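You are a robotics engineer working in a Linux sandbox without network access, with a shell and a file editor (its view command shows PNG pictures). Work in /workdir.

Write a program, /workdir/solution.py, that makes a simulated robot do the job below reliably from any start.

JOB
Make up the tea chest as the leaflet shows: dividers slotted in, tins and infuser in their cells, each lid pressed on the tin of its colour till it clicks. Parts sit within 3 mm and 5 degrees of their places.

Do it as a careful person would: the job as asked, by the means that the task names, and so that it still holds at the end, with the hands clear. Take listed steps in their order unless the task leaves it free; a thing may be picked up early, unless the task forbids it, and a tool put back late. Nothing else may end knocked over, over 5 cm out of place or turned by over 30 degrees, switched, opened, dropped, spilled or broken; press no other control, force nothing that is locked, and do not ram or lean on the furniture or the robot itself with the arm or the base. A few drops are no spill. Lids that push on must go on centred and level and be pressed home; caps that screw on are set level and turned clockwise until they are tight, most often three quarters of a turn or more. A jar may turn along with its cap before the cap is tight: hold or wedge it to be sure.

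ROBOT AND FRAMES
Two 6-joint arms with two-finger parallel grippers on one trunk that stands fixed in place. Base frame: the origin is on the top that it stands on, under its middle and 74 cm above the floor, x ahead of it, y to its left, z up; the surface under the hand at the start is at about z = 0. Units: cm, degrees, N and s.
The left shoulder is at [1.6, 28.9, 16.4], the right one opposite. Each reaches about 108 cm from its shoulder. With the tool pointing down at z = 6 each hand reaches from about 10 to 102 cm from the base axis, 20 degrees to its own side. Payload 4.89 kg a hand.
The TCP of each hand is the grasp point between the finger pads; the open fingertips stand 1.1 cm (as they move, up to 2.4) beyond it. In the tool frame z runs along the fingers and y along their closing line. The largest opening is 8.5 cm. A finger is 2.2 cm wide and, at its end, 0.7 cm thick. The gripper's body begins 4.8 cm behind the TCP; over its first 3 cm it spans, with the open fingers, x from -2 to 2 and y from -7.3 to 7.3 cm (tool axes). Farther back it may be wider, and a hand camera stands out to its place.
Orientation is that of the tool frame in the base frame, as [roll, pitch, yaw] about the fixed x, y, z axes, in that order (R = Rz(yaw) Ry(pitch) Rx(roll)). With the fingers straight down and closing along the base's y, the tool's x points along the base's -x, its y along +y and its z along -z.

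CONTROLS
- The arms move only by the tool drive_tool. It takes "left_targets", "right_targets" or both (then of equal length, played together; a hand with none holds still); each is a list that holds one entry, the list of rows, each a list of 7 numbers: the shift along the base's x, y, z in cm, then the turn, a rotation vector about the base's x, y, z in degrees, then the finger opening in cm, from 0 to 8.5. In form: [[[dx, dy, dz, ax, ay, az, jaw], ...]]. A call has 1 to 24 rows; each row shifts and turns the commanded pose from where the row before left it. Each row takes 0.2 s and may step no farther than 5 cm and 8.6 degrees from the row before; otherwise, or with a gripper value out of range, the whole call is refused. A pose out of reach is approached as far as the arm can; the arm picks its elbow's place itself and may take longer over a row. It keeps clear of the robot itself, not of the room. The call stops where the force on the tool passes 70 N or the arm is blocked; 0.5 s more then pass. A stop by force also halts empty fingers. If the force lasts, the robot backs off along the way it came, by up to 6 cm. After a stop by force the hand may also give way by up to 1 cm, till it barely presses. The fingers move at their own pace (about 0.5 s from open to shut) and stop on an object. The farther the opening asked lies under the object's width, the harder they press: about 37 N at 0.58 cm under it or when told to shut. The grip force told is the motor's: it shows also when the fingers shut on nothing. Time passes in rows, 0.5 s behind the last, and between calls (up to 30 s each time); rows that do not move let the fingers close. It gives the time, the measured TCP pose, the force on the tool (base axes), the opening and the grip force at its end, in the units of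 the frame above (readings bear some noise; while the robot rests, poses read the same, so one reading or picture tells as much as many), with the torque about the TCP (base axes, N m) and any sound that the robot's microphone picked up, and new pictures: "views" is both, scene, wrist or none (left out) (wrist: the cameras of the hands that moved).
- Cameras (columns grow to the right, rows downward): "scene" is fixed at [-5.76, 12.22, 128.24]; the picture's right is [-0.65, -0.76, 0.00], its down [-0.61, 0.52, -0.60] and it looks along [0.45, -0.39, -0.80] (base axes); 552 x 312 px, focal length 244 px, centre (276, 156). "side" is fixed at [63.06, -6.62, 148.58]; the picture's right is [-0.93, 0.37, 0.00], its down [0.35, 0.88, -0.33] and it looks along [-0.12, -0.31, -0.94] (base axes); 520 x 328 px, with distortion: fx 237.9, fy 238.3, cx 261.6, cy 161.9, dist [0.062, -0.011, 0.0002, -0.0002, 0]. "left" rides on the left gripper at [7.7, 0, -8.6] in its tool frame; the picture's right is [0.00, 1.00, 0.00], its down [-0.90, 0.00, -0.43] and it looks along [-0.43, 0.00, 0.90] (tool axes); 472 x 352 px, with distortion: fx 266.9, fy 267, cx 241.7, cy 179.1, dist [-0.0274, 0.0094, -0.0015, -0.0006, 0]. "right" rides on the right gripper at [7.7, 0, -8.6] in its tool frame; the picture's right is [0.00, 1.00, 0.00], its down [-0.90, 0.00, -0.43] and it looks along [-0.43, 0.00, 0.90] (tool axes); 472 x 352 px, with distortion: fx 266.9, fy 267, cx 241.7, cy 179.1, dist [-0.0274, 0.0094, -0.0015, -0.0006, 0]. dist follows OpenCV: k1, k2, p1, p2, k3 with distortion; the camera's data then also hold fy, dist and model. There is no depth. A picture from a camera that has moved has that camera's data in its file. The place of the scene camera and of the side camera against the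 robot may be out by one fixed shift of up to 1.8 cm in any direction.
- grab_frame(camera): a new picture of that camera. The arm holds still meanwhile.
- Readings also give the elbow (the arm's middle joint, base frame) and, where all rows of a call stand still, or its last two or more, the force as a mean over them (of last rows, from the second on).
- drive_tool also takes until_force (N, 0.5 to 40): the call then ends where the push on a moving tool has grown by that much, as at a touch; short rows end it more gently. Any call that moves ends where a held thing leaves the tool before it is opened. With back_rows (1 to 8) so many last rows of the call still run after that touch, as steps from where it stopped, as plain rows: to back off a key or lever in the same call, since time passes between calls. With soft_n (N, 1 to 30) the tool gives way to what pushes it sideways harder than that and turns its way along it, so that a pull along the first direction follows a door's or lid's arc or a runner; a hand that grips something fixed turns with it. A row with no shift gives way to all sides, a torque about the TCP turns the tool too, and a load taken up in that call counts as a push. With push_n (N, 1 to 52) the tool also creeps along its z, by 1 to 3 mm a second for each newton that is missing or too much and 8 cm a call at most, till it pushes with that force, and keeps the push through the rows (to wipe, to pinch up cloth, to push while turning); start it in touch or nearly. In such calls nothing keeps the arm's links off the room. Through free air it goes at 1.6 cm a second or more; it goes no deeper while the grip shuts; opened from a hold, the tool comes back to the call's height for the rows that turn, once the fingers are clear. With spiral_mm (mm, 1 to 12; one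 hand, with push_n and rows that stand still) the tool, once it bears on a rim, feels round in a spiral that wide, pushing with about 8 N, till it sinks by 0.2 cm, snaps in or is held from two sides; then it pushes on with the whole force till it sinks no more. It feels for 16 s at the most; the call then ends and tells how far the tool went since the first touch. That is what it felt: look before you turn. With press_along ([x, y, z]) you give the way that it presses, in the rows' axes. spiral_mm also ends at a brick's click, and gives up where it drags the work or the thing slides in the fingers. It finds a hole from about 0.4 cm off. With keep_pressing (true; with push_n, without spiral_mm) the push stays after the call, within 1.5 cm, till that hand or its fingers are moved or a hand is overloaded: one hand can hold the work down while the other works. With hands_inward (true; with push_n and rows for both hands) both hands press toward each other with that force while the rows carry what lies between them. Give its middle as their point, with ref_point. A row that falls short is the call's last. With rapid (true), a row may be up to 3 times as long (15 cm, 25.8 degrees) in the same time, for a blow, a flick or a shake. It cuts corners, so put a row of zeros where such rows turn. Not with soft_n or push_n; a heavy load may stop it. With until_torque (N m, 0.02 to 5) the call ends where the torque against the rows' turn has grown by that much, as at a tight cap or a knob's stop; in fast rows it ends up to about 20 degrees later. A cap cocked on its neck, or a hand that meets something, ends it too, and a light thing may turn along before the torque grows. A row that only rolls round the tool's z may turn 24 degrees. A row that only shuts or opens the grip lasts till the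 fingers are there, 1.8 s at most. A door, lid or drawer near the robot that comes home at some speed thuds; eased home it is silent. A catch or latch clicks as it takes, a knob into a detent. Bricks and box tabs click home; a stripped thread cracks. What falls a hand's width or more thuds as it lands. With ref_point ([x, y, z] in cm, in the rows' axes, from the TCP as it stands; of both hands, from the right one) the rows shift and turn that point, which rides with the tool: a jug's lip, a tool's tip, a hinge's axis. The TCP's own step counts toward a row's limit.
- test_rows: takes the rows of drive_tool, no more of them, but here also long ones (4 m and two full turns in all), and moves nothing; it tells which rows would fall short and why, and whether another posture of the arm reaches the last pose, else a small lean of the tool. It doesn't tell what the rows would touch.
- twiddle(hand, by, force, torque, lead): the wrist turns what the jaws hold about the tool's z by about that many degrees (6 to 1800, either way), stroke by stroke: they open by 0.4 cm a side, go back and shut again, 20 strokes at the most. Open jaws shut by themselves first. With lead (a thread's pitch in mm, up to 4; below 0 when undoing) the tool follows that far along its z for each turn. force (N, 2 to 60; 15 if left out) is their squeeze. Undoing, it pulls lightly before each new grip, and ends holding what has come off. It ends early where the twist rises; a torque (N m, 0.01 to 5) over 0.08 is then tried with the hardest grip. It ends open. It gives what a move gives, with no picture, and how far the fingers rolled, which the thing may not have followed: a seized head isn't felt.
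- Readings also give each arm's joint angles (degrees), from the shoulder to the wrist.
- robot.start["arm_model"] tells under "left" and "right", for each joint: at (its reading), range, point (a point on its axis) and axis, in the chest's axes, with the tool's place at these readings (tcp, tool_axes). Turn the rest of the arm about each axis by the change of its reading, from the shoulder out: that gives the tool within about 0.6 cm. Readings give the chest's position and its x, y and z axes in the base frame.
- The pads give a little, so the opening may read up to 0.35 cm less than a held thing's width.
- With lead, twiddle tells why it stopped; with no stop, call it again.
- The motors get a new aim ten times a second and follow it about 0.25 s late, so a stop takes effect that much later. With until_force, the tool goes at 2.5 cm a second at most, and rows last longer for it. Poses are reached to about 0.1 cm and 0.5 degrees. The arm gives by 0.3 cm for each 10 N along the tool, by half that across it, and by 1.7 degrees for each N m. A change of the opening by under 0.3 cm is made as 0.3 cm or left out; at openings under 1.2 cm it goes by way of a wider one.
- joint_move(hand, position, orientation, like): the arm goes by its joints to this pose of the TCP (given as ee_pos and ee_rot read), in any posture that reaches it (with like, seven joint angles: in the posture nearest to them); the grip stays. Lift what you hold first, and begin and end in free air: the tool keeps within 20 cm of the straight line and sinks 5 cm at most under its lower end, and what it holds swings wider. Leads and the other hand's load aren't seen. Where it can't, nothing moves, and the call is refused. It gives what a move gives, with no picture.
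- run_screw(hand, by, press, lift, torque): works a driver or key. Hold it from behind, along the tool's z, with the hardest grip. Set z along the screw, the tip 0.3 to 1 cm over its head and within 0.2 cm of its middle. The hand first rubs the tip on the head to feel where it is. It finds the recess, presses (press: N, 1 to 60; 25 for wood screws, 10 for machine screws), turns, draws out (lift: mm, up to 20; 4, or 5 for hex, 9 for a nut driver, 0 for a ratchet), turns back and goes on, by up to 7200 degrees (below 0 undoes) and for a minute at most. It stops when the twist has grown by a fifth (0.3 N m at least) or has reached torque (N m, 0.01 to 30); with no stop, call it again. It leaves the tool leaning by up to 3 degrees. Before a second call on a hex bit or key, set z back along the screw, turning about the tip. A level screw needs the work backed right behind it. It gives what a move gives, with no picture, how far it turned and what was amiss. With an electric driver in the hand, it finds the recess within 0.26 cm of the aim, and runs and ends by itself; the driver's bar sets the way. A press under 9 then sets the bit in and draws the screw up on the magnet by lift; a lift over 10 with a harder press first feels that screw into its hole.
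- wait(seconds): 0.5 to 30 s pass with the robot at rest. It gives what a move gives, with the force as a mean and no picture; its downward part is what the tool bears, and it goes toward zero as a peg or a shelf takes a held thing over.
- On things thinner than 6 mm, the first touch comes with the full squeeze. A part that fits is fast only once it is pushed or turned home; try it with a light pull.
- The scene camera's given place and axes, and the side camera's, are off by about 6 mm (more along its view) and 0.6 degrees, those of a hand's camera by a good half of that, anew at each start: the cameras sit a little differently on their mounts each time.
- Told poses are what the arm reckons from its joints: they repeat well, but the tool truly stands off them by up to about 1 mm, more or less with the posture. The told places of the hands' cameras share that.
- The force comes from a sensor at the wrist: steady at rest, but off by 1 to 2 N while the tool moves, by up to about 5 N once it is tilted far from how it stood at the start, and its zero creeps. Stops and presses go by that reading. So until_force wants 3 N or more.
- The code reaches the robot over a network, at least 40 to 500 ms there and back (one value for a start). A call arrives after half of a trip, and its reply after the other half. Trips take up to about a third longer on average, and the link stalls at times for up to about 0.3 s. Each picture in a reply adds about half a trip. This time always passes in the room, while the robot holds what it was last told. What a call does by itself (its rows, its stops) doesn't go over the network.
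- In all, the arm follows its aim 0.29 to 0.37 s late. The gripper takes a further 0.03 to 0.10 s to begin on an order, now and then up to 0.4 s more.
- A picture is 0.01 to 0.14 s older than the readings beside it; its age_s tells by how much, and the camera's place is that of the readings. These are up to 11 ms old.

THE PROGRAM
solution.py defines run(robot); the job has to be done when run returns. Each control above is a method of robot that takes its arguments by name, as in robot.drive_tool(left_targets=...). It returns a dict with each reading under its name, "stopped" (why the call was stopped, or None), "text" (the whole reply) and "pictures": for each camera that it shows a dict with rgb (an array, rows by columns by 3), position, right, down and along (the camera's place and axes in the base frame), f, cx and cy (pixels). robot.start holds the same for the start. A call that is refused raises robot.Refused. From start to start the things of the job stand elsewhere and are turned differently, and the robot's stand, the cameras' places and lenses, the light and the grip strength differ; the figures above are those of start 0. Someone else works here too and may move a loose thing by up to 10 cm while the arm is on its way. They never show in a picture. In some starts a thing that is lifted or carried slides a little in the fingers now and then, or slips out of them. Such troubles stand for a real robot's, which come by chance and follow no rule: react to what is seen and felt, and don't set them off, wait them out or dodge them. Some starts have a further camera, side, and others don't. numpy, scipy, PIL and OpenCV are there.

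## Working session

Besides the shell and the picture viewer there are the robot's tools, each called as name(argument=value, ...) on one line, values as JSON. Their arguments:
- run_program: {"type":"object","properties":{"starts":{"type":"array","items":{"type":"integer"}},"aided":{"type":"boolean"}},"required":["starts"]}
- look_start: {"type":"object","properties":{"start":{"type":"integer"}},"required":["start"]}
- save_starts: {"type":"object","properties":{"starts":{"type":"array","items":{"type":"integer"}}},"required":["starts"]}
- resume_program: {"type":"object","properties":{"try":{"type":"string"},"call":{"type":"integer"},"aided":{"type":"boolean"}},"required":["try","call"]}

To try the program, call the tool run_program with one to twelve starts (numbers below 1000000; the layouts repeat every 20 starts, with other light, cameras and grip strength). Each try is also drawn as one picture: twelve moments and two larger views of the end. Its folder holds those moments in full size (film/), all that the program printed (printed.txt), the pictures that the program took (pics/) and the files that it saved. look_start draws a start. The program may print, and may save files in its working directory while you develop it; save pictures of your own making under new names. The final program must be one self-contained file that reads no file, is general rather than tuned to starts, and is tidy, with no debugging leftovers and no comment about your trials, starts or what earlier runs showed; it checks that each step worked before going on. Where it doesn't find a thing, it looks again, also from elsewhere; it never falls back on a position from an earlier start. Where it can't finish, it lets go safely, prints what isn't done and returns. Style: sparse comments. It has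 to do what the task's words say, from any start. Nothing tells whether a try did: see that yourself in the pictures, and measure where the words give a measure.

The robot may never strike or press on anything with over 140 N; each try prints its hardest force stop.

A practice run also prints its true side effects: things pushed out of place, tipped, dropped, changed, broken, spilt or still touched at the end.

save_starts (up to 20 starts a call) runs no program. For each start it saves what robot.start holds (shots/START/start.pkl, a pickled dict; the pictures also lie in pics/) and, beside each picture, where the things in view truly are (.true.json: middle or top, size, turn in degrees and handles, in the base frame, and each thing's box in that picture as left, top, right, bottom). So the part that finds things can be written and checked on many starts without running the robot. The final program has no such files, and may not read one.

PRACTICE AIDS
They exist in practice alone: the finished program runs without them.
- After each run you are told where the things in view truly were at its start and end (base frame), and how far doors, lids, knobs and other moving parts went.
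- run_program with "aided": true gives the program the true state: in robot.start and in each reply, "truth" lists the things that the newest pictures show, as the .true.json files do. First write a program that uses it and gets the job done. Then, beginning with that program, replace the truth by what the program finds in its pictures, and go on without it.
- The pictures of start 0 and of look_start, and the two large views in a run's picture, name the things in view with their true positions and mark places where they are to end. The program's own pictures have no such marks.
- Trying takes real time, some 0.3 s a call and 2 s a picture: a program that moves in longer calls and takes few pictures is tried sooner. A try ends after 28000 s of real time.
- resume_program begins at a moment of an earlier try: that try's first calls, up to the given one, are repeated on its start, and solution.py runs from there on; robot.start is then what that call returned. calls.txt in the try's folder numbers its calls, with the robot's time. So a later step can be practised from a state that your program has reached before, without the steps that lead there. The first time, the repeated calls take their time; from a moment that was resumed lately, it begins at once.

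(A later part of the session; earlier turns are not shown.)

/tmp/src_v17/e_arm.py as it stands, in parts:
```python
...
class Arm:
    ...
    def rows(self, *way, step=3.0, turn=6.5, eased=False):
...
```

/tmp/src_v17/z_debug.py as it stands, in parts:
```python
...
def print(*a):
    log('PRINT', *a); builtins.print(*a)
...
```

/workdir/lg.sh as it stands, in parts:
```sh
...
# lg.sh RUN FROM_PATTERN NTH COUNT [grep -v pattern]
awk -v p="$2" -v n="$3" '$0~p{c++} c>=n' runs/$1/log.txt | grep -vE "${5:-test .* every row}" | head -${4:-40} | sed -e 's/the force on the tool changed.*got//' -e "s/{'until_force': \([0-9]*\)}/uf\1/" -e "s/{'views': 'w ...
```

```bash
cd /workdir && grep -h "HEARD" runs/017_*/log.txt runs/016*/log.txt runs/015*/log.txt | sed -e 's/  */ /g' -e 's/ F \[.*\] M \[[^]]*\]//' -e 's/stopped in row/STOP/; s/(right hand).*HEARD/HEARD/; s/(left hand).*HEARD/HEARD/' | cut -c1-150; ls runs/017_start3; cat runs/017_start3/printed.txt | tail -5
```

```text
 #247 t546 r 23 [ 0. 0. -2.73] {'until_force': 26} -> [22.65 -5.03 11.51 50. 9.5 -0.1 ] w 1.15 g 0.0 STOP 18 HEARD snap
 #287 t600 r 23 [ 0. 0. -2.67] {'until_force': 26} -> [28.29 -2.99 11.48 49.4 9.6 -0.2 ] w 1.15 g 0.1 STOP 18 HEARD snap
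 #307 t640 r 3 [0. 0. 0.] -> [34.42 -0.62 10.12 34.2 0.1 -0.1 ] w 4.51 g 0.1 HEARD snap
 #379 t793 r 23 [ 0. 0. -2.7] {'until_force': 26} -> [ 24.78 -10.78 11.5 64.4 10.1 0.2 ] w 1.15 g 0.0 STOP 18 HEARD snap
 #403 t844 r 23 [ 0. 0. -2.67] {'until_force': 26} -> [36.48 -6.26 11.36 49.4 0.4 -0.1 ] w 1.23 g 0.0 STOP 19 HEARD snap
 #374 t757 r 23 [ 0. 0. -2.69] {'until_force': 26} -> [36.37 -6.53 11.37 37.3 0. 0. ] w 1.15 g 0.1 STOP 18 HEARD snap
 #399 t804 r 23 [ 0. 0. -2.69] {'until_force': 26} -> [32.52 -1.66 11.36 67.7 0. 0. ] w 1.15 g 0.0 STOP 18 HEARD snap
 #424 t851 r 23 [ 0. 0. -2.69] {'until_force': 26} -> [28.98 3.15 11.4 67.2 -0.2 0.1 ] w 1.15 g 0.1 STOP 19 HEARD snap
 #497 t990 r 23 [ 0. 0. -2.67] {'until_force': 26} -> [40.8 -3.32 11.52 37.2 9.5 -0.2 ] w 1.22 g 0.1 STOP 18 HEARD snap
 #516 t1025 r 3 [0. 0. 0.] -> [33.75 6.83 10.15 52.2 0.2 0. ] w 4.48 g 0.0 HEARD snap
 #529 t1052 l 22 [ -4.88 -33.01 7.15] -> [40.51 23.09 18.67 7.1 0.3 0.2 ] w 4.48 g 0.1 STOP 12 HEARD thud
 #237 t497 r 23 [ 0. 0. -2.72] {'until_force': 26} -> [34.31 -5.21 11.34 42.6 0.2 -0.2 ] w 1.18 g 0.1 STOP 18 HEARD snap
 #327 t664 r 23 [ 0. 0. -2.7] {'until_force': 26} -> [30.4 -0.67 11.36 72.6 0. 0.1 ] w 1.22 g 0.0 STOP 19 HEARD snap
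 #352 t709 r 23 [ 0. 0. -2.7] {'until_force': 26} -> [26.2 3.84 11.36 72.8 -0.1 -0.2 ] w 1.22 g 0.0 STOP 19 HEARD snap
 #451 t889 r 23 [ 0. 0. -2.68] {'until_force': 26} -> [38.52 -1.62 11.51 42.5 9.7 0.1 ] w 1.25 g 0.0 STOP 18 HEARD snap
 #475 t933 r 23 [ 0. 0. -2.69] {'until_force': 26} -> [30.72 7.88 11.36 42.5 0.1 -0.1 ] w 1.18 g 0.1 STOP 19 HEARD snap
 #225 t475 r 23 [ 0. 0. -2.69] {'until_force': 26} -> [24.48 -1.33 11.49 42. 9.9 0.1 ] w 1.2 g 0.1 STOP 17 HEARD snap
 #250 t524 r 23 [ 0. 0. -2.66] {'until_force': 26} -> [29.58 3.04 11.35 41.3 0.4 0.2 ] w 1.25 g 0.1 STOP 19 HEARD snap
 #275 t574 r 23 [ 0. 0. -2.67] {'until_force': 26} -> [34.2 7.09 11.34 41. -0.2 -0.2 ] w 1.15 g 0.0 STOP 20 HEARD snap
 #347 t720 r 23 [ 0. 0. -2.65] {'until_force': 26} -> [28.39 -5.72 11.49 11.4 9.8 -0.1 ] w 1.2 g 0.0 STOP 17 HEARD snap
 #371 t769 r 23 [ 0. 0. -2.68] {'until_force': 26} -> [38.2 2.49 11.32 11. 0.1 0.2 ] w 1.15 g 0.1 STOP 18 HEARD snap
 #289 t577 r 23 [ 0. 0. -2.7] {'until_force': 26} -> [ 33.47 -17.82 11.47 12.5 9.3 -0.2 ] w 1.16 g 0.0 STOP 19 HEARD snap
 #318 t624 r 23 [ 0. 0. -2.7] {'until_force': 26} -> [ 28.58 -14.55 11.54 12.9 17.9 0. ] w 1.19 g 0.0 STOP 17 HEARD snap
 #351 t683 r 23 [ 0. 0. -2.7] {'until_force': 26} -> [ 23.55 -11.31 11.32 27.8 0.2 -0.1 ] w 1.25 g 0.0 STOP 18 HEARD snap
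 #423 t826 r 23 [ 0. 0. -2.69] {'until_force': 26} -> [ 37.13 -12.63 11.56 28.4 17.9 0.1 ] w 1.19 g 0.1 STOP 17 HEARD snap
 #448 t874 r 23 [ 0. 0. -2.68] {'until_force': 26} -> [26.47 -6.49 11.48 43.8 9.8 -0.1 ] w 1.25 g 0.1 STOP 18 HEARD snap
calls.txt
film
film.png
log.txt
pics
printed.txt
solution.py
views.pkl
long divider: it did not go in
long divider: it did not go in
short divider: it slid in the fingers
infuser: stopped in row 12 (left hand): the held thing left the tool; the commanded pose is now the measured one
The tea chest is made up.grep: runs/016*/log.txt: No such file or directory
grep: runs/015*/log.txt: No such file or directory
```

```bash
cd /workdir && sed -n 512,520p runs/017_start3/calls.txt | cut -c1-200; cat > solution.py <<'EOF'
def run(robot):
    def go(rows, **k):
        d = robot.drive_tool(right_targets=[rows], **k)
        t = [(x['centre'], x['foot_top_z'], x['tilt']) for x in d.get('truth') or [] if x['name'].startswith('purple') and 'lid' in x['name']]
        print(d['right_ee_pos'], d['right_wrist_force'], d.get('heard'), bool(d['stopped']), t)
        return d
    print([x for x in robot.start.get('truth') or [] if 'lid' in x['name']])
    go([[0,0,0,0,0,0,1.2]]*3, views='both')
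    go([[0,0,-1,0,0,0,1.2]]*4)
    go([[0,0,-0.12,0,0,0,1.2]]*22, until_force=26)
    go([[0,0,0,0,0,0,1.2]]*3)
    go([[0,0,-0.12,0,0,0,1.2]]*16, until_force=38)
    go([[0,0,1,0,0,0,1.2]]*5, views='both')
    d = go([[0,0,0,0,0,0,7]]*3, views='both')
EOF
```

```text
512 1018.5 s drive_tool
513 1020.4 s drive_tool
514 1022.1 s drive_tool
515 1023.5 s drive_tool
516 1025.1 s drive_tool
517 1027.0 s drive_tool
518 1028.7 s drive_tool
519 1034.9 s drive_tool
520 1035.0 s test_rows
```

resume_program(try="017_start3", call=518, aided=true)

```text
start 3: the program ran to its end; ended at 1045 s after 7 calls; force stops 0; side effects: none; picture: runs/018_start3/film.png
truly, at the start (base frame, cm): wooden tea chest middle [35.0, 0.1, 2.4], turned 127.0 degrees; long divider middle [46.7, -26.9, 2.8], turned -88.0 degrees; short divider middle [35.7, -27.2, 2.8], turned -88.0 degrees; short divider middle [41.2, -27.1, 2.8], turned -88.0 degrees; red tea tin middle [25.0, 23.8, 5.8], turned -86.0 degrees; blue tea tin middle [33.3, 34.4, 5.8], turned -86.0 degrees; green tea tin middle [43.0, 25.0, 5.8], turned -86.0 degrees; yellow tea tin middle [34.0, 24.4, 5.8], turned -86.0 degrees; purple tea tin middle [24.3, 33.8, 5.8], turned -86.0 degrees; tea infuser middle [42.3, 35.0, 5.5], turned -86.0 degrees; red tin lid middle [30.8, -34.9, 2.8], turned -88.0 degrees; blue tin lid middle [24.4, -23.8, 2.8], turned -88.0 degrees; green tin lid middle [30.3, -19.9, 2.8], turned -88.0 degrees; yellow tin lid middle [24.7, -31.4, 2.8], turned -88.0 degrees; purple tin lid middle [30.5, -27.4, 2.8], turned -88.0 degrees; tea chest leaflet middle [63.4, -6.3, 13.3], turned -89.0 degrees
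truly, at the end (base frame, cm): wooden tea chest middle [35.0, 0.1, 2.4], turned 127.0 degrees; long divider middle [35.0, 0.1, 2.8], turned -53.0 degrees; short divider middle [36.9, -2.3, 2.8], turned -143.0 degrees; short divider middle [33.2, 2.6, 2.8], turned -143.0 degrees; red tea tin middle [36.3, -6.6, 4.6], turned -143.0 degrees; blue tea tin middle [32.5, -1.7, 4.6], turned -143.0 degrees; green tea tin middle [28.9, 3.1, 4.6], turned -143.0 degrees; yellow tea tin middle [41.2, -3.0, 4.6], turned -53.0 degrees; purple tea tin middle [33.8, 6.8, 4.6], turned 37.0 degrees; tea infuser middle [42.3, 35.0, 5.5], turned -86.0 degrees; red tin lid middle [36.3, -6.6, 8.2], turned -36.0 degrees; blue tin lid middle [32.5, -1.7, 8.2], turned -35.0 degrees; green tin lid middle [28.9, 3.1, 8.2], turned -36.0 degrees; yellow tin lid middle [41.2, -3.0, 8.2], turned -51.0 degrees; purple tin lid middle [33.8, 6.9, 8.3], turned -36.0 degrees; tea tin board middle [33.6, 29.4, 1.0], turned -86.0 degrees
[{'name': 'red tin lid', 'centre': [36.3, -6.6, 8.2], 'size': [4.1, 4.1, 1.5], 'yaw': -36.0, 'tilt': 0, 'foot_top_z': [7.4, 8.9]}, {'name': 'blue tin lid', 'centre': [32.5, -1.7, 8.2], 'size': [4.1, 4.1, 1.5], 'yaw': -35.0, 'tilt': 0, 'foot_top_z': [7.4, 8.9]}, {'name': 'green tin lid', 'centre': [28.9, 3.1, 8.2], 'size': [4.1, 4.1, 1.5], 'yaw': -36.0, 'tilt': 0, 'foot_top_z': [7.4, 8.9]}, {'name': 'yellow tin lid', 'centre': [41.2, -3.0, 8.2], 'size': [4.1, 4.1, 1.5], 'yaw': -51.0, 'tilt': 0, 'foot_top_z': [7.4, 8.9]}, {'name': 'purple tin lid', 'centre': [33.8, 6.8, 8.3], 'size': [4.1, 4.1, 1.5], 'yaw': -36.0, 'tilt': 0, 'foot_top_z': [7.5, 9.0]}]
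[33.75, 6.8, 16.12] [-0.4, 0.2, -1.1] None False [([33.8, 6.8, 8.3], [7.5, 9.0], 0)]
[33.75, 6.82, 12.13] [-0.2, 0.9, 0.4] None False [([33.8, 6.8, 8.3], [7.5, 9.0], 0)]
[33.79, 6.89, 11.5] [-0.9, 0.4, 1.8] None True [([33.8, 6.8, 8.3], [7.5, 9.0], 0)]
[33.8, 6.89, 11.5] [-0.5, 0.4, 1.4] None False [([33.8, 6.8, 8.3], [7.5, 9.0], 0)]
[33.81, 6.9, 11.49] [-0.7, 0.6, 3.8] None True [([33.8, 6.9, 8.3], [7.5, 9.0], 0)]
[33.74, 6.79, 16.43] [-0.5, 0.2, 0.2] None False [([33.8, 6.9, 8.3], [7.5, 9.0], 0)]
[33.74, 6.79, 16.44] [-0.3, 0.3, -0.3] None False [([33.8, 6.9, 8.3], [7.5, 9.0], 0)]
```

```bash
cd /workdir && cat > solution.py <<'EOF'
def run(robot):
    def go(rows, **k):
        d = robot.drive_tool(right_targets=[rows], **k)
        t = [(x['centre'], x['foot_top_z'], x['tilt']) for x in d.get('truth') or [] if x['name'].startswith('purple')]
        print(d['right_ee_pos'], d['right_wrist_force'], d['right_gripper_width'], d.get('heard'), bool(d['stopped']), t)
        return d
    go([[0,0,0,0,0,0,5]]*3, views='both')
    go([[0,0,-1,0,0,0,5]]*6)
    go([[0,0,0,0,0,0,3.3]]*4)
    go([[0,0,0.25,0,0,0,3.3]]*6, views='both')
    go([[0,0,-0.25,0,0,0,3.3]]*7, until_force=5, views='both')
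    go([[0,0,0,0,0,0,5]]*3)
    go([[0,0,1,0,0,0,5]]*5, views='both')
EOF
```

```text
(no output)
```

resume_program(try="017_start3", call=518, aided=true)

```text
start 3: the program ran to its end; ended at 1042 s after 7 calls; force stops 0; side effects: none; picture: runs/019_start3/film.png
truly, at the start (base frame, cm): wooden tea chest middle [35.0, 0.1, 2.4], turned 127.0 degrees; long divider middle [46.7, -26.9, 2.8], turned -88.0 degrees; short divider middle [35.7, -27.2, 2.8], turned -88.0 degrees; short divider middle [41.2, -27.1, 2.8], turned -88.0 degrees; red tea tin middle [25.0, 23.8, 5.8], turned -86.0 degrees; blue tea tin middle [33.3, 34.4, 5.8], turned -86.0 degrees; green tea tin middle [43.0, 25.0, 5.8], turned -86.0 degrees; yellow tea tin middle [34.0, 24.4, 5.8], turned -86.0 degrees; purple tea tin middle [24.3, 33.8, 5.8], turned -86.0 degrees; tea infuser middle [42.3, 35.0, 5.5], turned -86.0 degrees; red tin lid middle [30.8, -34.9, 2.8], turned -88.0 degrees; blue tin lid middle [24.4, -23.8, 2.8], turned -88.0 degrees; green tin lid middle [30.3, -19.9, 2.8], turned -88.0 degrees; yellow tin lid middle [24.7, -31.4, 2.8], turned -88.0 degrees; purple tin lid middle [30.5, -27.4, 2.8], turned -88.0 degrees; tea chest leaflet middle [63.4, -6.3, 13.3], turned -89.0 degrees
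truly, at the end (base frame, cm): wooden tea chest middle [35.0, 0.1, 2.4], turned 127.0 degrees; long divider middle [35.0, 0.1, 2.8], turned -53.0 degrees; short divider middle [36.9, -2.3, 2.8], turned -143.0 degrees; short divider middle [33.2, 2.6, 2.8], turned -143.0 degrees; red tea tin middle [36.3, -6.6, 4.6], turned -143.0 degrees; blue tea tin middle [32.5, -1.7, 4.6], turned -143.0 degrees; green tea tin middle [28.9, 3.1, 4.6], turned -143.0 degrees; yellow tea tin middle [41.2, -3.0, 4.6], turned -53.0 degrees; purple tea tin middle [33.7, 6.8, 4.6], turned 37.0 degrees; tea infuser middle [42.3, 35.0, 5.5], turned -86.0 degrees; red tin lid middle [36.3, -6.6, 8.2], turned -36.0 degrees; blue tin lid middle [32.5, -1.7, 8.2], turned -35.0 degrees; green tin lid middle [28.9, 3.1, 8.2], turned -36.0 degrees; yellow tin lid middle [41.2, -3.0, 8.2], turned -51.0 degrees; purple tin lid middle [33.7, 6.8, 8.3], turned -36.0 degrees; tea tin board middle [33.6, 29.4, 1.0], turned -86.0 degrees
[33.75, 6.8, 16.12] [-0.3, 0.1, -0.9] 4.99 None False [([33.8, 6.8, 4.6], [0.8, 8.3], 0), ([33.8, 6.8, 8.3], [7.5, 9.0], 0)]
[33.77, 6.84, 10.16] [-0.2, 1.0, -0.1] 4.99 None False [([33.8, 6.8, 4.6], [0.8, 8.3], 0), ([33.8, 6.8, 8.3], [7.5, 9.0], 0)]
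[33.76, 6.84, 10.16] [-0.2, 0.8, 0.0] 4.06 None False [([33.8, 6.8, 4.6], [0.8, 8.3], 0), ([33.7, 6.8, 8.3], [7.5, 9.0], 0)]
[33.73, 6.79, 11.63] [-0.4, 0.9, -1.5] 4.06 None False [([33.7, 6.7, 6.0], [2.3, 9.8], 0), ([33.7, 6.8, 9.8], [9.0, 10.5], 0)]
[33.73, 6.83, 10.12] [-0.3, 0.1, 0.1] 4.06 None True [([33.8, 6.8, 4.6], [0.8, 8.3], 0), ([33.7, 6.8, 8.3], [7.5, 9.0], 0)]
[33.73, 6.83, 10.12] [0.0, 0.8, 0.0] 4.99 None False [([33.7, 6.8, 4.6], [0.8, 8.3], 0), ([33.7, 6.8, 8.3], [7.5, 9.0], 0)]
[33.72, 6.8, 15.13] [0.2, 0.5, -0.2] 4.99 None False [([33.7, 6.8, 4.6], [0.8, 8.3], 0), ([33.7, 6.8, 8.3], [7.5, 9.0], 0)]
```

```bash
cd /workdir && for s in 3 6 7 8 10; do echo == $s; grep -h -B1 -A1 "'until_force': 7}" runs/017_start$s/log.txt | grep -v "^--" | sed -e 's/  */ /g' -e "s/{'until_force': \([0-9]*\)}/uf\1/" -e 's/stopped in row/STOP/; s/(right hand).*HEARD/HEARD/; s/(right hand).*//; s/(left hand).*//' | cut -c1-170; done
```

```text
== 3
 #367 t743 r 5 [ 0. 0. -1.] uf4 -> [36.24 -6.59 10.16 37.3 -0.1 0. ] w 4.06 g 29.0 F [-0.7, 0.5, -0.5] M [-0.05, -0.11, 0.01] 
 #368 t745 r 4 [ 0. 0. -0.63] uf7 -> [36.26 -6.57 10.11 37.3 -0.1 0. ] w 4.06 g 29.4 F [-0.5, 0.8, 1.0] M [-0.11, -0.07, 0.01] STOP 4 
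 #369 t746 r 3 [0. 0. 0.] -> [36.28 -6.57 10.11 37.3 -0.1 0. ] w 4.54 g 0.0 F [-0.2, 0.6, -0.1] M [-0.08, -0.03, 0.0] 
 #392 t790 r 5 [ 0. 0. -1.] uf4 -> [32.5 -1.68 10.22 67.7 -0.1 -0. ] w 4.06 g 28.9 F [-0.3, 1.1, -0.4] M [-0.16, -0.04, 0.0] 
 #393 t791 r 4 [ 0. 0. -0.71] uf7 -> [32.55 -1.66 10.09 67.8 -0.1 -0.1 ] w 4.06 g 29.2 F [-0.3, 0.7, 1.3] M [-0.12, -0.04, 0.0] STOP 4 
 #394 t793 r 3 [0. 0. 0.] -> [32.55 -1.66 10.09 67.7 -0.1 -0. ] w 4.51 g 0.0 F [0.0, 0.7, 0.0] M [-0.08, -0.02, -0.02] 
 #417 t836 r 5 [ 0. 0. -1.] uf4 -> [28.85 3.14 10.37 67.2 0. 0.2 ] w 4.06 g 29.0 F [-0.6, 0.7, -0.5] M [-0.09, -0.09, 0.0] 
 #418 t838 r 4 [ 0. 0. -0.77] uf7 -> [28.87 3.15 10.2 67.2 0. 0.2 ] w 4.06 g 29.4 F [-0.2, 0.5, 0.9] M [-0.07, -0.03, 0.0] STOP 3 
 #419 t839 r 3 [0. 0. 0.] -> [28.87 3.15 10.2 67.2 0. 0.2 ] w 4.51 g 0.1 F [-0.1, 0.4, -0.2] M [-0.06, -0.01, 0.01] 
 #490 t976 r 5 [ 0. 0. -1.] uf4 -> [41.48 -2.83 10.22 37.1 10. -0.1 ] w 4.06 g 28.8 F [-0.3, 1.2, 0.7] M [-0.14, -0.08, 0.03] 
 #491 t977 r 4 [ 0. 0. -0.66] uf7 -> [41.49 -2.8 10.16 37.1 9.9 -0.2 ] w 4.06 g 29.4 F [-0.3, 1.3, 1.5] M [-0.14, -0.1, 0.03] STOP 4 
 #492 t979 r 3 [0. 0. 0.] -> [41.49 -2.81 10.15 37.1 9.9 -0.2 ] w 4.48 g 0.1 F [-0.8, 1.1, 0.5] M [-0.14, -0.16, 0.05] 
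 #514 t1022 r 5 [ 0. 0. -1.] uf4 -> [33.77 6.8 10.27 52.2 0.2 0. ] w 4.06 g 29.2 F [0.4, 0.5, -0.4] M [-0.06, 0.05, 0.0] 
 #515 t1024 r 4 [ 0. 0. -0.71] uf7 -> [33.75 6.83 10.16 52.2 0.2 0. ] w 4.06 g 29.4 F [-0.3, 0.9, 1.0] M [-0.12, -0.06, 0.0] STOP 4 
 #516 t1025 r 3 [0. 0. 0.] -> [33.75 6.83 10.15 52.2 0.2 0. ] w 4.48 g 0.0 F [-0.4, 1.5, -0.2] M [-0.21, -0.06, 0.0] HEARD snap
== 6
 #230 t483 r 5 [ 0. 0. -1.] uf4 -> [34.42 -5.21 10.26 42.6 0.4 -0.3 ] w 4.07 g 30.5 F [-0.1, 0.4, 1.0] M [-0.03, -0.03, 0.02] 
 #231 t484 r 4 [ 0. 0. -0.75] uf7 -> [34.43 -5.21 10.06 42.6 0.4 -0.3 ] w 4.07 g 30.0 F [-0.6, 0.4, 2.2] M [-0.03, -0.06, 0.02] STOP 4 
 #232 t486 r 3 [0. 0. 0.] -> [34.43 -5.21 10.06 42.6 0.4 -0.3 ] w 4.52 g 0.0 F [-0.4, 0.3, 1.1] M [-0.02, -0.05, 0.02] 
 #320 t650 r 5 [ 0. 0. -1.] uf4 -> [30.35 -0.83 10.24 72.5 0. 0. ] w 4.07 g 30.5 F [0.2, 0.3, 1.0] M [-0.06, 0.0, 0.0] 
 #321 t651 r 4 [ 0. 0. -0.72] uf7 -> [30.33 -0.82 10.1 72.5 0. 0. ] w 4.07 g 30.7 F [0.6, 0.4, 1.9] M [-0.07, 0.04, 0.0] STOP 4 
 #322 t653 r 3 [0. 0. 0.] -> [30.33 -0.82 10.1 72.5 0. 0. ] w 4.52 g 0.0 F [0.3, 0.6, 0.8] M [-0.09, 0.01, 0.0] 
 #345 t695 r 5 [ 0. 0. -1.] uf4 -> [26.08 3.7 10.15 72.8 -0.1 -0.2 ] w 4.07 g 29.8 F [0.5, 0.3, 1.0] M [-0.06, 0.05, 0.02] 
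 #346 t697 r 4 [ 0. 0. -0.62] uf7 -> [26.08 3.71 10.1 72.8 -0.1 -0.2 ] w 4.07 g 30.2 F [0.8, 0.2, 1.8] M [-0.04, 0.08, 0.03] STOP 4 
 #347 t698 r 3 [0. 0. 0.] -> [26.08 3.71 10.1 72.8 -0.1 -0.2 ] w 4.52 g 0.0 F [0.7, 0.2, 0.7] M [-0.04, 0.08, 0.03] 
 #444 t875 r 5 [ 0. 0. -1.] uf4 -> [39.1 -0.98 10.32 42.4 10. 0.1 ] w 4.07 g 30.5 F [0.9, -0.6, 0.4] M [0.1, 0.09, -0.01] 
 #445 t877 r 4 [ 0. 0. -0.72] uf7 -> [39.11 -0.98 10.19 42.4 10. 0.1 ] w 4.07 g 30.5 F [0.7, -0.1, 1.4] M [0.04, 0.06, 0.02] STOP 4 
 #446 t878 r 3 [0. 0. 0.] -> [39.11 -0.98 10.19 42.4 10. 0.1 ] w 4.48 g 0.0 F [0.7, -0.2, 0.5] M [0.04, 0.07, 0.02] 
 #468 t920 r 5 [ 0. 0. -1.] uf4 -> [30.73 7.84 10.19 42.5 0.1 -0.1 ] w 4.07 g 30.0 F [0.1, 0.4, 1.2] M [-0.07, 0.01, 0.01] 
 #469 t921 r 4 [ 0. 0. -0.69] uf7 -> [30.75 7.86 10.14 42.5 0.1 -0.1 ] w 4.07 g 30.2 F [0.0, 0.1, 1.9] M [0.01, 0.0, 0.01] STOP 4 
 #470 t922 r 3 [0. 0. 0.] -> [30.73 7.85 10.12 42.5 0.1 -0.1 ] w 4.52 g 0.0 F [0.1, -0.1, 1.0] M [0.03, 0.01, 0.01] 
== 7
 #218 t460 r 5 [ 0. 0. -1.] uf4 -> [25.2 -0.78 10.32 42. 10.2 0.1 ] w 4.08 g 32.7 F [0.4, 0.1, 0.0] M [-0.02, 0.09, 0.01] 
 #219 t461 r 4 [ 0. 0. -0.71] uf7 -> [25.2 -0.81 10.2 42.1 10.1 0.1 ] w 4.08 g 33.3 F [0.5, 0.3, 0.8] M [-0.04, 0.09, 0.0] STOP 4 
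 #220 t463 r 3 [0. 0. 0.] -> [25.2 -0.81 10.2 42. 10.1 0.1 ] w 4.48 g 0.1 F [0.3, 0.3, -0.4] M [-0.06, 0.08, 0.0] 
 #243 t509 r 5 [ 0. 0. -1.] uf4 -> [29.56 2.98 10.22 41.4 0.4 0.3 ] w 4.08 g 33.6 F [0.1, 0.0, -0.1] M [0.02, 0.04, 0.01] 
 #244 t511 r 4 [ 0. 0. -0.71] uf7 -> [29.58 3.01 10.07 41.4 0.4 0.3 ] w 4.08 g 33.7 F [-0.2, -0.1, 1.4] M [0.02, 0.02, 0.01] STOP 4 
 #245 t513 r 3 [0. 0. 0.] -> [29.58 3.01 10.07 41.4 0.4 0.3 ] w 4.48 g 0.1 F [0.1, 0.0, 0.0] M [0.0, 0.04, 0.01] 
 #268 t559 r 5 [ 0. 0. -1.] uf4 -> [34.17 7.03 10.26 41. -0.1 -0.2 ] w 4.08 g 33.2 F [0.0, 0.0, 0.5] M [-0.01, 0.02, 0.01] 
 #269 t560 r 4 [ 0. 0. -0.69] uf7 -> [34.19 7.04 10.19 41. -0.1 -0.3 ] w 4.08 g 33.4 F [-0.1, 0.0, 1.2] M [0.01, 0.03, 0.01] STOP 4 
 #270 t562 r 3 [0. 0. 0.] -> [34.19 7.04 10.19 41. -0.1 -0.3 ] w 4.48 g 0.2 F [0.1, -0.2, 0.4] M [0.02, 0.04, 0.01] 
 #340 t706 r 5 [ 0. 0. -1.] uf4 -> [29.36 -5.57 10.29 11.4 9.9 -0.1 ] w 4.03 g 26.3 F [0.3, -0.5, -0.1] M [0.04, 0.07, 0.02] 
 #341 t707 r 4 [ 0. 0. -0.73] uf7 -> [29.36 -5.56 10.14 11.4 9.9 -0.1 ] w 4.03 g 26.5 F [0.6, 0.0, 0.8] M [-0.01, 0.09, 0.01] STOP 4 
 #342 t709 r 3 [0. 0. 0.] -> [29.36 -5.56 10.14 11.4 9.9 -0.1 ] w 4.51 g 0.1 F [0.4, -0.1, 0.0] M [0.0, 0.07, 0.02] 
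 #364 t754 r 5 [ 0. 0. -1.] uf4 -> [38.05 2.45 10.12 11. 0. 0.3 ] w 4.03 g 26.8 F [0.0, -0.2, 0.3] M [0.04, -0.02, 0.03] 
 #365 t755 r 4 [ 0. 0. -0.69] uf7 -> [38.06 2.46 9.63 10.9 0. 0.1 ] w 4.03 g 27.2 F [-0.9, -0.6, 4.9] M [-0.11, 0.03, -0.01] 
 #366 t757 r 3 [0. 0. 0.] -> [38.06 2.46 9.64 11. 0. 0.2 ] w 4.51 g 0.1 F [0.0, -0.3, 0.1] M [0.04, 0.01, 0.02] 
== 8
 #282 t562 r 5 [ 0. 0. -1.] uf4 -> [ 34.31 -17.68 10.29 12.6 9.8 -0.1 ] w 4.09 g 24.0 F [0.2, 0.2, 0.3] M [-0.01, 0.01, -0.01] 
 #283 t564 r 4 [ 0. 0. -0.69] uf7 -> [ 34.36 -17.68 10.19 12.6 9.8 -0.1 ] w 4.09 g 24.2 F [0.2, 0.6, 0.9] M [-0.06, -0.01, 0.0] STOP 4 
 #284 t565 r 3 [0. 0. 0.] -> [ 34.35 -17.68 10.19 12.6 9.8 -0.1 ] w 4.55 g 0.2 F [0.2, 0.0, -0.1] M [0.0, 0.02, -0.01] 
 #311 t610 r 5 [ 0. 0. -1.] uf4 -> [ 29.46 -14.3 10.27 12.9 17.9 0. ] w 4.03 g 24.0 F [0.8, -0.1, -0.2] M [-0.02, 0.15, 0.02] 
 #312 t612 r 4 [ 0. 0. -0.67] uf7 -> [ 29.48 -14.29 10.19 12.9 17.9 0. ] w 4.03 g 24.3 F [0.9, -0.1, 0.9] M [0.02, 0.11, 0.01] STOP 4 
 #313 t613 r 3 [0. 0. 0.] -> [ 29.48 -14.29 10.19 12.9 17.9 0. ] w 4.47 g 0.0 F [0.5, -0.3, 0.0] M [0.04, 0.08, 0.0] 
 #344 t669 r 5 [ 0. 0. -1.] uf4 -> [ 23.54 -11.3 10.18 27.8 0.1 -0.1 ] w 4.09 g 27.9 F [0.2, 0.1, 0.6] M [-0.03, 0.01, 0.0] 
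 #345 t670 r 4 [ 0. 0. -0.66] uf7 -> [ 23.58 -11.28 10.09 27.8 0.1 0. ] w 4.09 g 27.9 F [0.2, -0.1, 1.6] M [0.05, -0.01, -0.01] STOP 4 
 #346 t672 r 3 [0. 0. 0.] -> [ 23.57 -11.28 10.08 27.8 0.1 0. ] w 4.47 g 0.1 F [-0.5, 0.0, 0.7] M [0.02, -0.07, 0.0] 
 #416 t812 r 5 [ 0. 0. -1.] uf4 -> [ 37.95 -12.22 10.31 28.4 17.9 0.1 ] w 4.09 g 27.1 F [0.0, 0.0, 0.1] M [-0.01, -0.01, 0.03] 
 #417 t814 r 4 [ 0. 0. -0.7] uf7 -> [ 37.99 -12.17 10.2 28.4 17.8 0.1 ] w 4.09 g 27.6 F [0.3, 0.5, 1.7] M [-0.07, -0.03, 0.04] STOP 4 
 #418 t815 r 3 [0. 0. 0.] -> [ 37.99 -12.18 10.2 28.4 17.8 0.1 ] w 4.47 g 0.0 F [0.3, 0.5, 0.4] M [-0.07, 0.03, 0.04] 
 #441 t860 r 5 [ 0. 0. -1.] uf4 -> [27.14 -5.78 10.45 43.7 9.8 -0.1 ] w 4.09 g 27.3 F [-0.5, 0.1, 0.1] M [-0.01, -0.06, 0.02] 
 #442 t862 r 4 [ 0. 0. -0.73] uf7 -> [27.13 -5.78 10.28 43.7 9.8 -0.1 ] w 4.09 g 27.1 F [-0.1, -0.2, 1.0] M [0.01, -0.02, 0.02] STOP 4 
 #443 t863 r 3 [0. 0. 0.] -> [27.13 -5.78 10.28 43.7 9.8 -0.1 ] w 4.47 g 0.1 F [-0.1, 0.1, -0.2] M [-0.03, -0.01, 0.02] 
== 10
 #240 t530 r 5 [ 0. 0. -1.] uf4 -> [23.18 -4.37 10.42 50. 9.9 -0.1 ] w 4.09 g 35.7 F [-0.2, 0.2, 0.1] M [-0.03, -0.04, 0.02] 
 #241 t532 r 4 [ 0. 0. -0.73] uf7 -> [23.2 -4.34 10.26 50. 9.9 -0.1 ] w 4.09 g 35.9 F [-0.3, 0.3, 0.9] M [-0.03, -0.07, 0.02] STOP 4 
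 #242 t534 r 3 [0. 0. 0.] -> [23.19 -4.34 10.26 50. 9.9 -0.1 ] w 4.48 g 0.1 F [-0.8, 0.3, 0.2] M [-0.04, -0.14, 0.03] 
 #280 t585 r 5 [ 0. 0. -1.] uf4 -> [28.79 -2.29 10.31 49.4 10.1 -0.1 ] w 4.09 g 27.2 F [-0.6, 0.2, 0.4] M [-0.03, -0.16, 0.04] 
 #281 t586 r 4 [ 0. 0. -0.69] uf7 -> [28.78 -2.26 10.22 49.4 10.1 -0. ] w 4.09 g 26.5 F [-0.5, 0.4, 1.3] M [-0.02, -0.1, 0.02] STOP 4 
 #282 t588 r 3 [0. 0. 0.] -> [28.78 -2.27 10.22 49.4 10.1 -0. ] w 4.51 g 0.0 F [-0.5, 0.7, 0.1] M [-0.11, -0.08, 0.04] 
 #305 t636 r 5 [ 0. 0. -1.] uf4 -> [34.37 -0.62 10.23 34.2 0.2 -0.1 ] w 4.09 g 29.8 F [-0.2, 0.3, -0.6] M [-0.06, -0.06, 0.03] 
 #306 t638 r 4 [ 0. 0. -0.7] uf7 -> [34.42 -0.62 10.12 34.2 0.1 -0.1 ] w 4.09 g 30.2 F [0.2, 0.3, 1.4] M [-0.03, 0.0, 0.03] STOP 4 
 #307 t640 r 3 [0. 0. 0.] -> [34.42 -0.62 10.12 34.2 0.1 -0.1 ] w 4.51 g 0.1 F [-0.5, -0.2, 0.3] M [0.01, -0.09, 0.02] HEARD snap
 #372 t777 r 5 [ 0. 0. -1.] uf4 -> [ 25.08 -10. 10.27 64.4 10.5 0.2 ] w 4.09 g 35.5 F [0.1, 0.1, 0.2] M [-0.02, -0.03, 0.01] 
 #373 t779 r 4 [ 0. 0. -0.68] uf7 -> [25.1 -9.96 10.19 64.4 10.5 0.2 ] w 4.09 g 35.7 F [-0.1, 0.0, 1.3] M [0.04, -0.07, 0.01] STOP 4 
 #374 t780 r 3 [0. 0. 0.] -> [25.1 -9.97 10.18 64.4 10.5 0.2 ] w 4.48 g 0.1 F [0.0, -0.1, 0.0] M [-0.01, -0.02, 0.01] 
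 #396 t828 r 5 [ 0. 0. -1.] uf4 -> [36.49 -6.26 10.23 49.4 0.3 -0.2 ] w 4.09 g 35.1 F [-0.5, 0.0, -0.1] M [-0.01, -0.09, 0.02] 
 #397 t829 r 4 [ 0. 0. -0.75] uf7 -> [36.51 -6.24 10.08 49.4 0.3 -0.2 ] w 4.09 g 35.5 F [-0.6, -0.3, 1.2] M [0.02, -0.06, 0.01] STOP 4 
 #398 t831 r 3 [0. 0. 0.] -> [36.51 -6.24 10.08 49.4 0.3 -0.2 ] w 4.48 g 0.0 F [-0.7, -0.3, 0.2] M [0.01, -0.12, 0.01] 
```

```bash
cd /workdir && cat > solution.py <<'EOF'
def run(robot):
    def go(rows, **k):
        d = robot.drive_tool(right_targets=[rows], **k)
        t = [(x['centre'], x['foot_top_z'], x['tilt']) for x in d.get('truth') or [] if x['name'].startswith('purple')]
        print(d['right_ee_pos'], d['right_wrist_force'], d['right_gripper_width'], d.get('heard'), bool(d['stopped']), t if 'views' in k else '')
        return d
    print(robot.start['text'][-400:])
    go([[0,0,0,0,0,0,3.3]]*3, views='wrist')
    go([[0,0,0,0,0,0,3.3]]*3)
    go([[0,0,0,0,0,0,4.5]]*3, views='wrist')
EOF
```

```text
(no output)
```

resume_program(try="017_start3", call=515, aided=true)

```text
start 3: the program ran to its end; ended at 1028 s after 3 calls; force stops 0; side effects: none; picture: runs/020_start3/film.png
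truly, at the start (base frame, cm): wooden tea chest middle [35.0, 0.1, 2.4], turned 127.0 degrees; long divider middle [46.7, -26.9, 2.8], turned -88.0 degrees; short divider middle [35.7, -27.2, 2.8], turned -88.0 degrees; short divider middle [41.2, -27.1, 2.8], turned -88.0 degrees; red tea tin middle [25.0, 23.8, 5.8], turned -86.0 degrees; blue tea tin middle [33.3, 34.4, 5.8], turned -86.0 degrees; green tea tin middle [43.0, 25.0, 5.8], turned -86.0 degrees; yellow tea tin middle [34.0, 24.4, 5.8], turned -86.0 degrees; purple tea tin middle [24.3, 33.8, 5.8], turned -86.0 degrees; tea infuser middle [42.3, 35.0, 5.5], turned -86.0 degrees; red tin lid middle [30.8, -34.9, 2.8], turned -88.0 degrees; blue tin lid middle [24.4, -23.8, 2.8], turned -88.0 degrees; green tin lid middle [30.3, -19.9, 2.8], turned -88.0 degrees; yellow tin lid middle [24.7, -31.4, 2.8], turned -88.0 degrees; purple tin lid middle [30.5, -27.4, 2.8], turned -88.0 degrees; tea chest leaflet middle [63.4, -6.3, 13.3], turned -89.0 degrees
truly, at the end (base frame, cm): wooden tea chest middle [35.0, 0.1, 2.4], turned 127.0 degrees; long divider middle [35.0, 0.1, 2.8], turned -53.0 degrees; short divider middle [36.9, -2.3, 2.8], turned -143.0 degrees; short divider middle [33.2, 2.6, 2.8], turned -143.0 degrees; red tea tin middle [36.3, -6.6, 4.6], turned -143.0 degrees; blue tea tin middle [32.5, -1.7, 4.6], turned -143.0 degrees; green tea tin middle [28.9, 3.1, 4.6], turned -143.0 degrees; yellow tea tin middle [41.2, -3.0, 4.6], turned -53.0 degrees; purple tea tin middle [33.8, 6.8, 4.6], turned 37.0 degrees; tea infuser middle [42.3, 35.0, 5.5], turned -86.0 degrees; red tin lid middle [36.3, -6.6, 8.2], turned -36.0 degrees; blue tin lid middle [32.5, -1.7, 8.2], turned -35.0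 degrees; green tin lid middle [28.9, 3.1, 8.2], turned -36.0 degrees; yellow tin lid middle [41.2, -3.0, 8.2], turned -51.0 degrees; purple tin lid middle [33.7, 6.8, 8.3], turned -36.0 degrees; tea tin board middle [33.6, 29.4, 1.0], turned -86.0 degrees
 17.3, 0.0, 107.9, 124.9, 90.0, -5.6]
right_elbow: [14.22, -32.39, 56.99]
right joints allow a turn about the tool's z of: [180.0, -170.0]
chest position: [-0.0, 0.01, 16.39]
chest axes: [[1.0, 0.0, 0.0], [0.0, 1.0, 0.0], [0.0, 0.0, 1.0]]
stopped in row 4 (right hand): the force on the tool changed by as much as was asked; the commanded pose now lies on the row's line, as far along as the tool got
[33.78, 6.84, 10.18] [-0.8, 0.9, 0.0] 4.06 None False [([33.8, 6.8, 4.6], [0.8, 8.3], 0), ([33.7, 6.8, 8.3], [7.5, 9.0], 0)]
[33.78, 6.84, 10.18] [-0.4, 1.0, 0.3] 4.06 None False 
[33.78, 6.84, 10.17] [-0.2, 0.9, -0.3] 4.48 snap False [([33.8, 6.8, 4.6], [0.8, 8.3], 0), ([33.7, 6.8, 8.3], [7.5, 9.0], 0)]
```

```bash
cd /workdir && grep -c -i "snap\|click" runs/01[0-6]*/log.txt runs/01[0-6]*/printed.txt 2>/dev/null; grep -h -B2 -A1 -i "heard" runs/014_start0/log.txt runs/014_start4/log.txt | sed -e 's/  */ /g' -e "s/{'until_force': \([0-9]*\)}/uf\1/" -e 's/stopped in row/STOP/; s/(right hand).*HEARD/HEARD/' | cut -c1-200 | head -40
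```

```text
runs/013_start0/log.txt:0
runs/014_start0/log.txt:5
runs/014_start1/log.txt:5
runs/014_start15/log.txt:1
runs/014_start4/log.txt:1
runs/014_start5/log.txt:0
runs/014_start9/log.txt:0
runs/010_start0/printed.txt:0
runs/011_start0/printed.txt:1
runs/012_start0/printed.txt:0
runs/013_start0/printed.txt:0
runs/014_start0/printed.txt:0
runs/014_start1/printed.txt:0
runs/014_start15/printed.txt:0
runs/014_start4/printed.txt:0
runs/014_start5/printed.txt:0
runs/014_start9/printed.txt:0
runs/015_start9/printed.txt:0
runs/016_start9/printed.txt:1
 settled in 2 miss [[-0.03, 0.023, -0.066], [-0.028, 0.022, -0.057]] [ 0.14 0. -0.04]
PRESS red lid 
 #236 t541 r 24 [ 0. 0. -2.86] uf24 -> [30.59 -4.71 9.78 45.7 10.2 -0.1 ] w 4.08 g 36.1 F [0.3, 0.1, 1.5] M [0.02, 0.0, 0.03] STOP 20 HEARD snap
 #237 t543 r 3 [0. 0. 0.] -> [30.51 -4.81 9.8 45.7 10.1 -0.1 ] w 4.49 g 0.1 F [-0.3, -0.5, 0.1] M [0.04, -0.03, 0.03] 
--
 settled in 1 miss [[-0.004, 0.032, -0.082], [0.002, 0.022, -0.082]] [ 0. -0. -0.16]
PRESS blue lid 
 #255 t582 r 24 [ 0. 0. -2.77] uf24 -> [36.68 -4.91 9.79 30.4 9.8 -0. ] w 4.08 g 36.1 F [-0.5, 0.1, 1.0] M [-0.02, -0.1, 0.02] STOP 23 HEARD snap
 #256 t583 r 3 [0. 0. 0.] -> [36.63 -4.98 9.79 30.4 9.8 -0. ] w 4.52 g 0.1 F [-0.3, -0.1, 0.1] M [-0.01, -0.03, 0.03] 
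--
 settled in 1 miss [[0.001, -0.036, 0.034], [-0.004, -0.027, 0.049]] [ 0.01 -0.22 0.14]
PRESS green lid 
 #273 t621 r 23 [ 0. 0. -2.76] uf24 -> [42.52 -4.91 9.68 30.3 -0.1 0. ] w 4.08 g 36.2 F [0.6, 0.7, 0.8] M [-0.06, -0.05, 0.01] STOP 23 HEARD snap
 #274 t622 r 3 [0. 0. 0.] -> [42.46 -4.96 9.74 30.3 0. 0. ] w 4.52 g 0.0 F [-0.5, 0.4, 0.5] M [-0.08, -0.05, 0.01] 
--
 settled in 1 miss [[-0.024, 0.026, -0.04], [-0.022, 0.023, -0.05]] [ 0.06 0.21 -0.05]
PRESS yellow lid 
 #337 t756 r 24 [ 0. 0. -2.85] uf24 -> [ 30.81 -10.5 9.87 45.2 18.2 -0.1 ] w 4.08 g 35.6 F [0.4, 0.9, 0.9] M [-0.1, 0.09, 0.02] STOP 22 HEARD snap
 #338 t757 r 3 [0. 0. 0.] -> [ 30.71 -10.59 9.88 45.2 18.2 -0.1 ] w 4.49 g 0.1 F [0.1, 0.8, -0.2] M [-0.14, 0.05, 0.05] 
--
 settled in 1 miss [[-0.008, 0.002, 0.004], [0.007, -0.013, 0.016]] [ 0.02 -0.22 -0.3 ]
PRESS purple lid 
 #371 t797 r 24 [ 0. 0. -2.79] uf24 -> [ 42.8 -10.87 9.78 30.4 10.3 -0. ] w 4.08 g 36.8 F [-0.5, 0.2, 0.8] M [-0.05, -0.11, 0.07] STOP 23 HEARD snap
 #372 t799 r 3 [0. 0. 0.] -> [ 42.74 -10.95 9.77 30.4 10.3 -0. ] w 4.49 g 0.0 F [-0.3, 0.2, 0.4] M [-0.07, -0.03, 0.04] 
--
 settled in 3 miss [[-0.014, -0.01, -0.116], [-0.009, -0.012, -0.105]] [ 0.02 -0.28 -0.07]
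PRESS red lid 
 #233 t444 r 24 [ 0. 0. -2.79] uf24 -> [34.48 6.77 10.49 49.5 10. 0.3 ] w 4.05 g 32.2 F [0.3, 0.4, 1.0] M [-0.02, 0.01, -0.02] STOP 16 HEARD snap
 #234 t445 r 3 [0. 0. 0.] -> [34.46 6.7 10.49 49.5 10. 0.3 ] w 4.56 g 0.0 F [0.5, 0.3, -0.5] M [-0.05, 0.07, -0.03] 
```

```bash
cd /workdir && cat > solution.py <<'EOF'
def run(robot):
    def go(rows, **k):
        d = robot.drive_tool(right_targets=[rows], **k)
        if d.get('heard'):
            print('heard', d['heard'], 'cycle', i, rows[0], d['right_ee_pos'], d['right_wrist_force'])
            raise SystemExit
        return d
    i = 0
    try:
        for i in range(25):
            a = go([[0,0,0,0,0,0,3.9]]*2 + [[0,0,0,0,0,0,4.2]]*2 + [[0,0,0,0,0,0,4.5]]*2)
            go([[0,0,0,0,0,0,3.3]]*3)
            go([[0,0,0.15,0,0,0,3.3]]*2)
            d = go([[0,0,-0.18,0,0,0,3.3]]*5, until_force=7)
        print('none', a['right_gripper_width'], d['right_ee_pos'])
    except SystemExit:
        pass
EOF
```

```text
(no output)
```

resume_program(try="017_start3", call=515)

```text
start 3: the program ran to its end; ended at 1026 s after 1 calls; force stops 0; side effects: none; picture: runs/021_start3/film.png
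truly, at the start (base frame, cm): wooden tea chest middle [35.0, 0.1, 2.4], turned 127.0 degrees; long divider middle [46.7, -26.9, 2.8], turned -88.0 degrees; short divider middle [35.7, -27.2, 2.8], turned -88.0 degrees; short divider middle [41.2, -27.1, 2.8], turned -88.0 degrees; red tea tin middle [25.0, 23.8, 5.8], turned -86.0 degrees; blue tea tin middle [33.3, 34.4, 5.8], turned -86.0 degrees; green tea tin middle [43.0, 25.0, 5.8], turned -86.0 degrees; yellow tea tin middle [34.0, 24.4, 5.8], turned -86.0 degrees; purple tea tin middle [24.3, 33.8, 5.8], turned -86.0 degrees; tea infuser middle [42.3, 35.0, 5.5], turned -86.0 degrees; red tin lid middle [30.8, -34.9, 2.8], turned -88.0 degrees; blue tin lid middle [24.4, -23.8, 2.8], turned -88.0 degrees; green tin lid middle [30.3, -19.9, 2.8], turned -88.0 degrees; yellow tin lid middle [24.7, -31.4, 2.8], turned -88.0 degrees; purple tin lid middle [30.5, -27.4, 2.8], turned -88.0 degrees; tea chest leaflet middle [63.4, -6.3, 13.3], turned -89.0 degrees
truly, at the end (base frame, cm): wooden tea chest middle [35.0, 0.1, 2.4], turned 127.0 degrees; long divider middle [35.0, 0.1, 2.8], turned -53.0 degrees; short divider middle [36.9, -2.3, 2.8], turned -143.0 degrees; short divider middle [33.2, 2.6, 2.8], turned -143.0 degrees; red tea tin middle [36.3, -6.6, 4.6], turned -143.0 degrees; blue tea tin middle [32.5, -1.7, 4.6], turned -143.0 degrees; green tea tin middle [28.9, 3.1, 4.6], turned -143.0 degrees; yellow tea tin middle [41.2, -3.0, 4.6], turned -53.0 degrees; purple tea tin middle [33.8, 6.8, 4.6], turned 37.0 degrees; tea infuser middle [42.3, 35.0, 5.5], turned -86.0 degrees; red tin lid middle [36.3, -6.6, 8.2], turned -36.0 degrees; blue tin lid middle [32.5, -1.7, 8.2], turned -35.0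 degrees; green tin lid middle [28.9, 3.1, 8.2], turned -36.0 degrees; yellow tin lid middle [41.2, -3.0, 8.2], turned -51.0 degrees; purple tin lid middle [33.7, 6.8, 8.3], turned -36.0 degrees; tea tin board middle [33.6, 29.4, 1.0], turned -86.0 degrees
heard snap cycle 0 [0, 0, 0, 0, 0, 0, 3.9] [33.78, 6.84, 10.17] [-0.5, 1.0, -0.3]
```

```bash
cd /workdir && cat > solution.py <<'EOF'
def run(robot):
    def go(rows, **k):
        d = robot.drive_tool(right_targets=[rows], **k)
        t = [(x['centre'], x['foot_top_z'], x['tilt']) for x in d.get('truth') or [] if x['name'].startswith('purple')]
        print(d['right_ee_pos'], d['right_wrist_force'], d['right_gripper_width'], d.get('heard'), bool(d['stopped']), t if 'views' in k else '')
        return d
    go([[0,0,0,0,0,0,4.5]]*3, views='wrist')
    go([[0,0,0,0,0,0,4.5]]*8)
    go([[0,0,1,0,0,0,4.5]]*4)
    go([[0,0,0,0,0,0,1.2]]*3)
    go([[0,0,-0.5,0,0,0,1.2]]*4)
    for f in (4, 7, 10, 13, 16, 19, 22, 26):
        d = go([[0,0,-0.06,0,0,0,1.2]]*24, until_force=f)
        if d.get('heard'): break
    go([[0,0,1,0,0,0,1.2]]*4, views='wrist')
EOF
```

```text
(no output)
```

resume_program(try="017_start3", call=514, aided=true)

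```text
start 3: the program ran to its end; ended at 1047 s after 11 calls; force stops 0; side effects: none; picture: runs/022_start3/film.png
truly, at the start (base frame, cm): wooden tea chest middle [35.0, 0.1, 2.4], turned 127.0 degrees; long divider middle [46.7, -26.9, 2.8], turned -88.0 degrees; short divider middle [35.7, -27.2, 2.8], turned -88.0 degrees; short divider middle [41.2, -27.1, 2.8], turned -88.0 degrees; red tea tin middle [25.0, 23.8, 5.8], turned -86.0 degrees; blue tea tin middle [33.3, 34.4, 5.8], turned -86.0 degrees; green tea tin middle [43.0, 25.0, 5.8], turned -86.0 degrees; yellow tea tin middle [34.0, 24.4, 5.8], turned -86.0 degrees; purple tea tin middle [24.3, 33.8, 5.8], turned -86.0 degrees; tea infuser middle [42.3, 35.0, 5.5], turned -86.0 degrees; red tin lid middle [30.8, -34.9, 2.8], turned -88.0 degrees; blue tin lid middle [24.4, -23.8, 2.8], turned -88.0 degrees; green tin lid middle [30.3, -19.9, 2.8], turned -88.0 degrees; yellow tin lid middle [24.7, -31.4, 2.8], turned -88.0 degrees; purple tin lid middle [30.5, -27.4, 2.8], turned -88.0 degrees; tea chest leaflet middle [63.4, -6.3, 13.3], turned -89.0 degrees
truly, at the end (base frame, cm): wooden tea chest middle [35.0, 0.1, 2.4], turned 127.0 degrees; long divider middle [35.0, 0.1, 2.8], turned -53.0 degrees; short divider middle [36.9, -2.3, 2.8], turned -143.0 degrees; short divider middle [33.2, 2.6, 2.8], turned -143.0 degrees; red tea tin middle [36.3, -6.6, 4.6], turned -143.0 degrees; blue tea tin middle [32.5, -1.7, 4.6], turned -143.0 degrees; green tea tin middle [28.9, 3.1, 4.6], turned -143.0 degrees; yellow tea tin middle [41.2, -3.0, 4.6], turned -53.0 degrees; purple tea tin middle [33.8, 6.8, 4.6], turned 37.0 degrees; tea infuser middle [42.3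, 35.0, 5.5], turned -86.0 degrees; red tin lid middle [36.3, -6.6, 8.2], turned -36.0 degrees; blue tin lid middle [32.5, -1.7, 8.2], turned -35.0 degrees; green tin lid middle [28.9, 3.1, 8.2], turned -36.0 degrees; yellow tin lid middle [41.2, -3.0, 8.2], turned -51.0 degrees; purple tin lid middle [33.8, 6.8, 8.2], turned -36.0 degrees; tea tin board middle [33.6, 29.4, 1.0], turned -86.0 degrees
[33.77, 6.82, 10.27] [0.3, 0.8, -0.1] 4.48 None False [([33.8, 6.8, 4.6], [0.8, 8.3], 0), ([33.7, 6.8, 8.3], [7.5, 9.0], 0)]
[33.77, 6.82, 10.28] [0.4, 0.8, -0.1] 4.48 None False 
[33.73, 6.77, 14.26] [0.0, 0.9, -1.2] 4.48 None False 
[33.73, 6.77, 14.26] [0.0, 0.7, -0.7] 1.22 None False 
[33.76, 6.83, 12.25] [-0.4, 1.0, 0.1] 1.22 None False 
[33.76, 6.83, 11.5] [0.1, 0.5, 0.8] 1.22 None True 
[33.78, 6.84, 11.5] [0.1, 0.4, 1.2] 1.22 None True 
[33.8, 6.87, 11.49] [0.2, 0.3, 1.6] 1.22 None True 
[33.8, 6.86, 11.49] [-0.3, 1.1, 2.2] 1.22 None True 
[33.81, 6.87, 11.38] [-0.6, 1.1, 0.9] 1.22 snap True 
[33.74, 6.8, 15.44] [-0.3, 0.3, -0.5] 1.22 None False [([33.8, 6.8, 4.6], [0.8, 8.3], 0), ([33.8, 6.8, 8.2], [7.4, 8.9], 0)]
```

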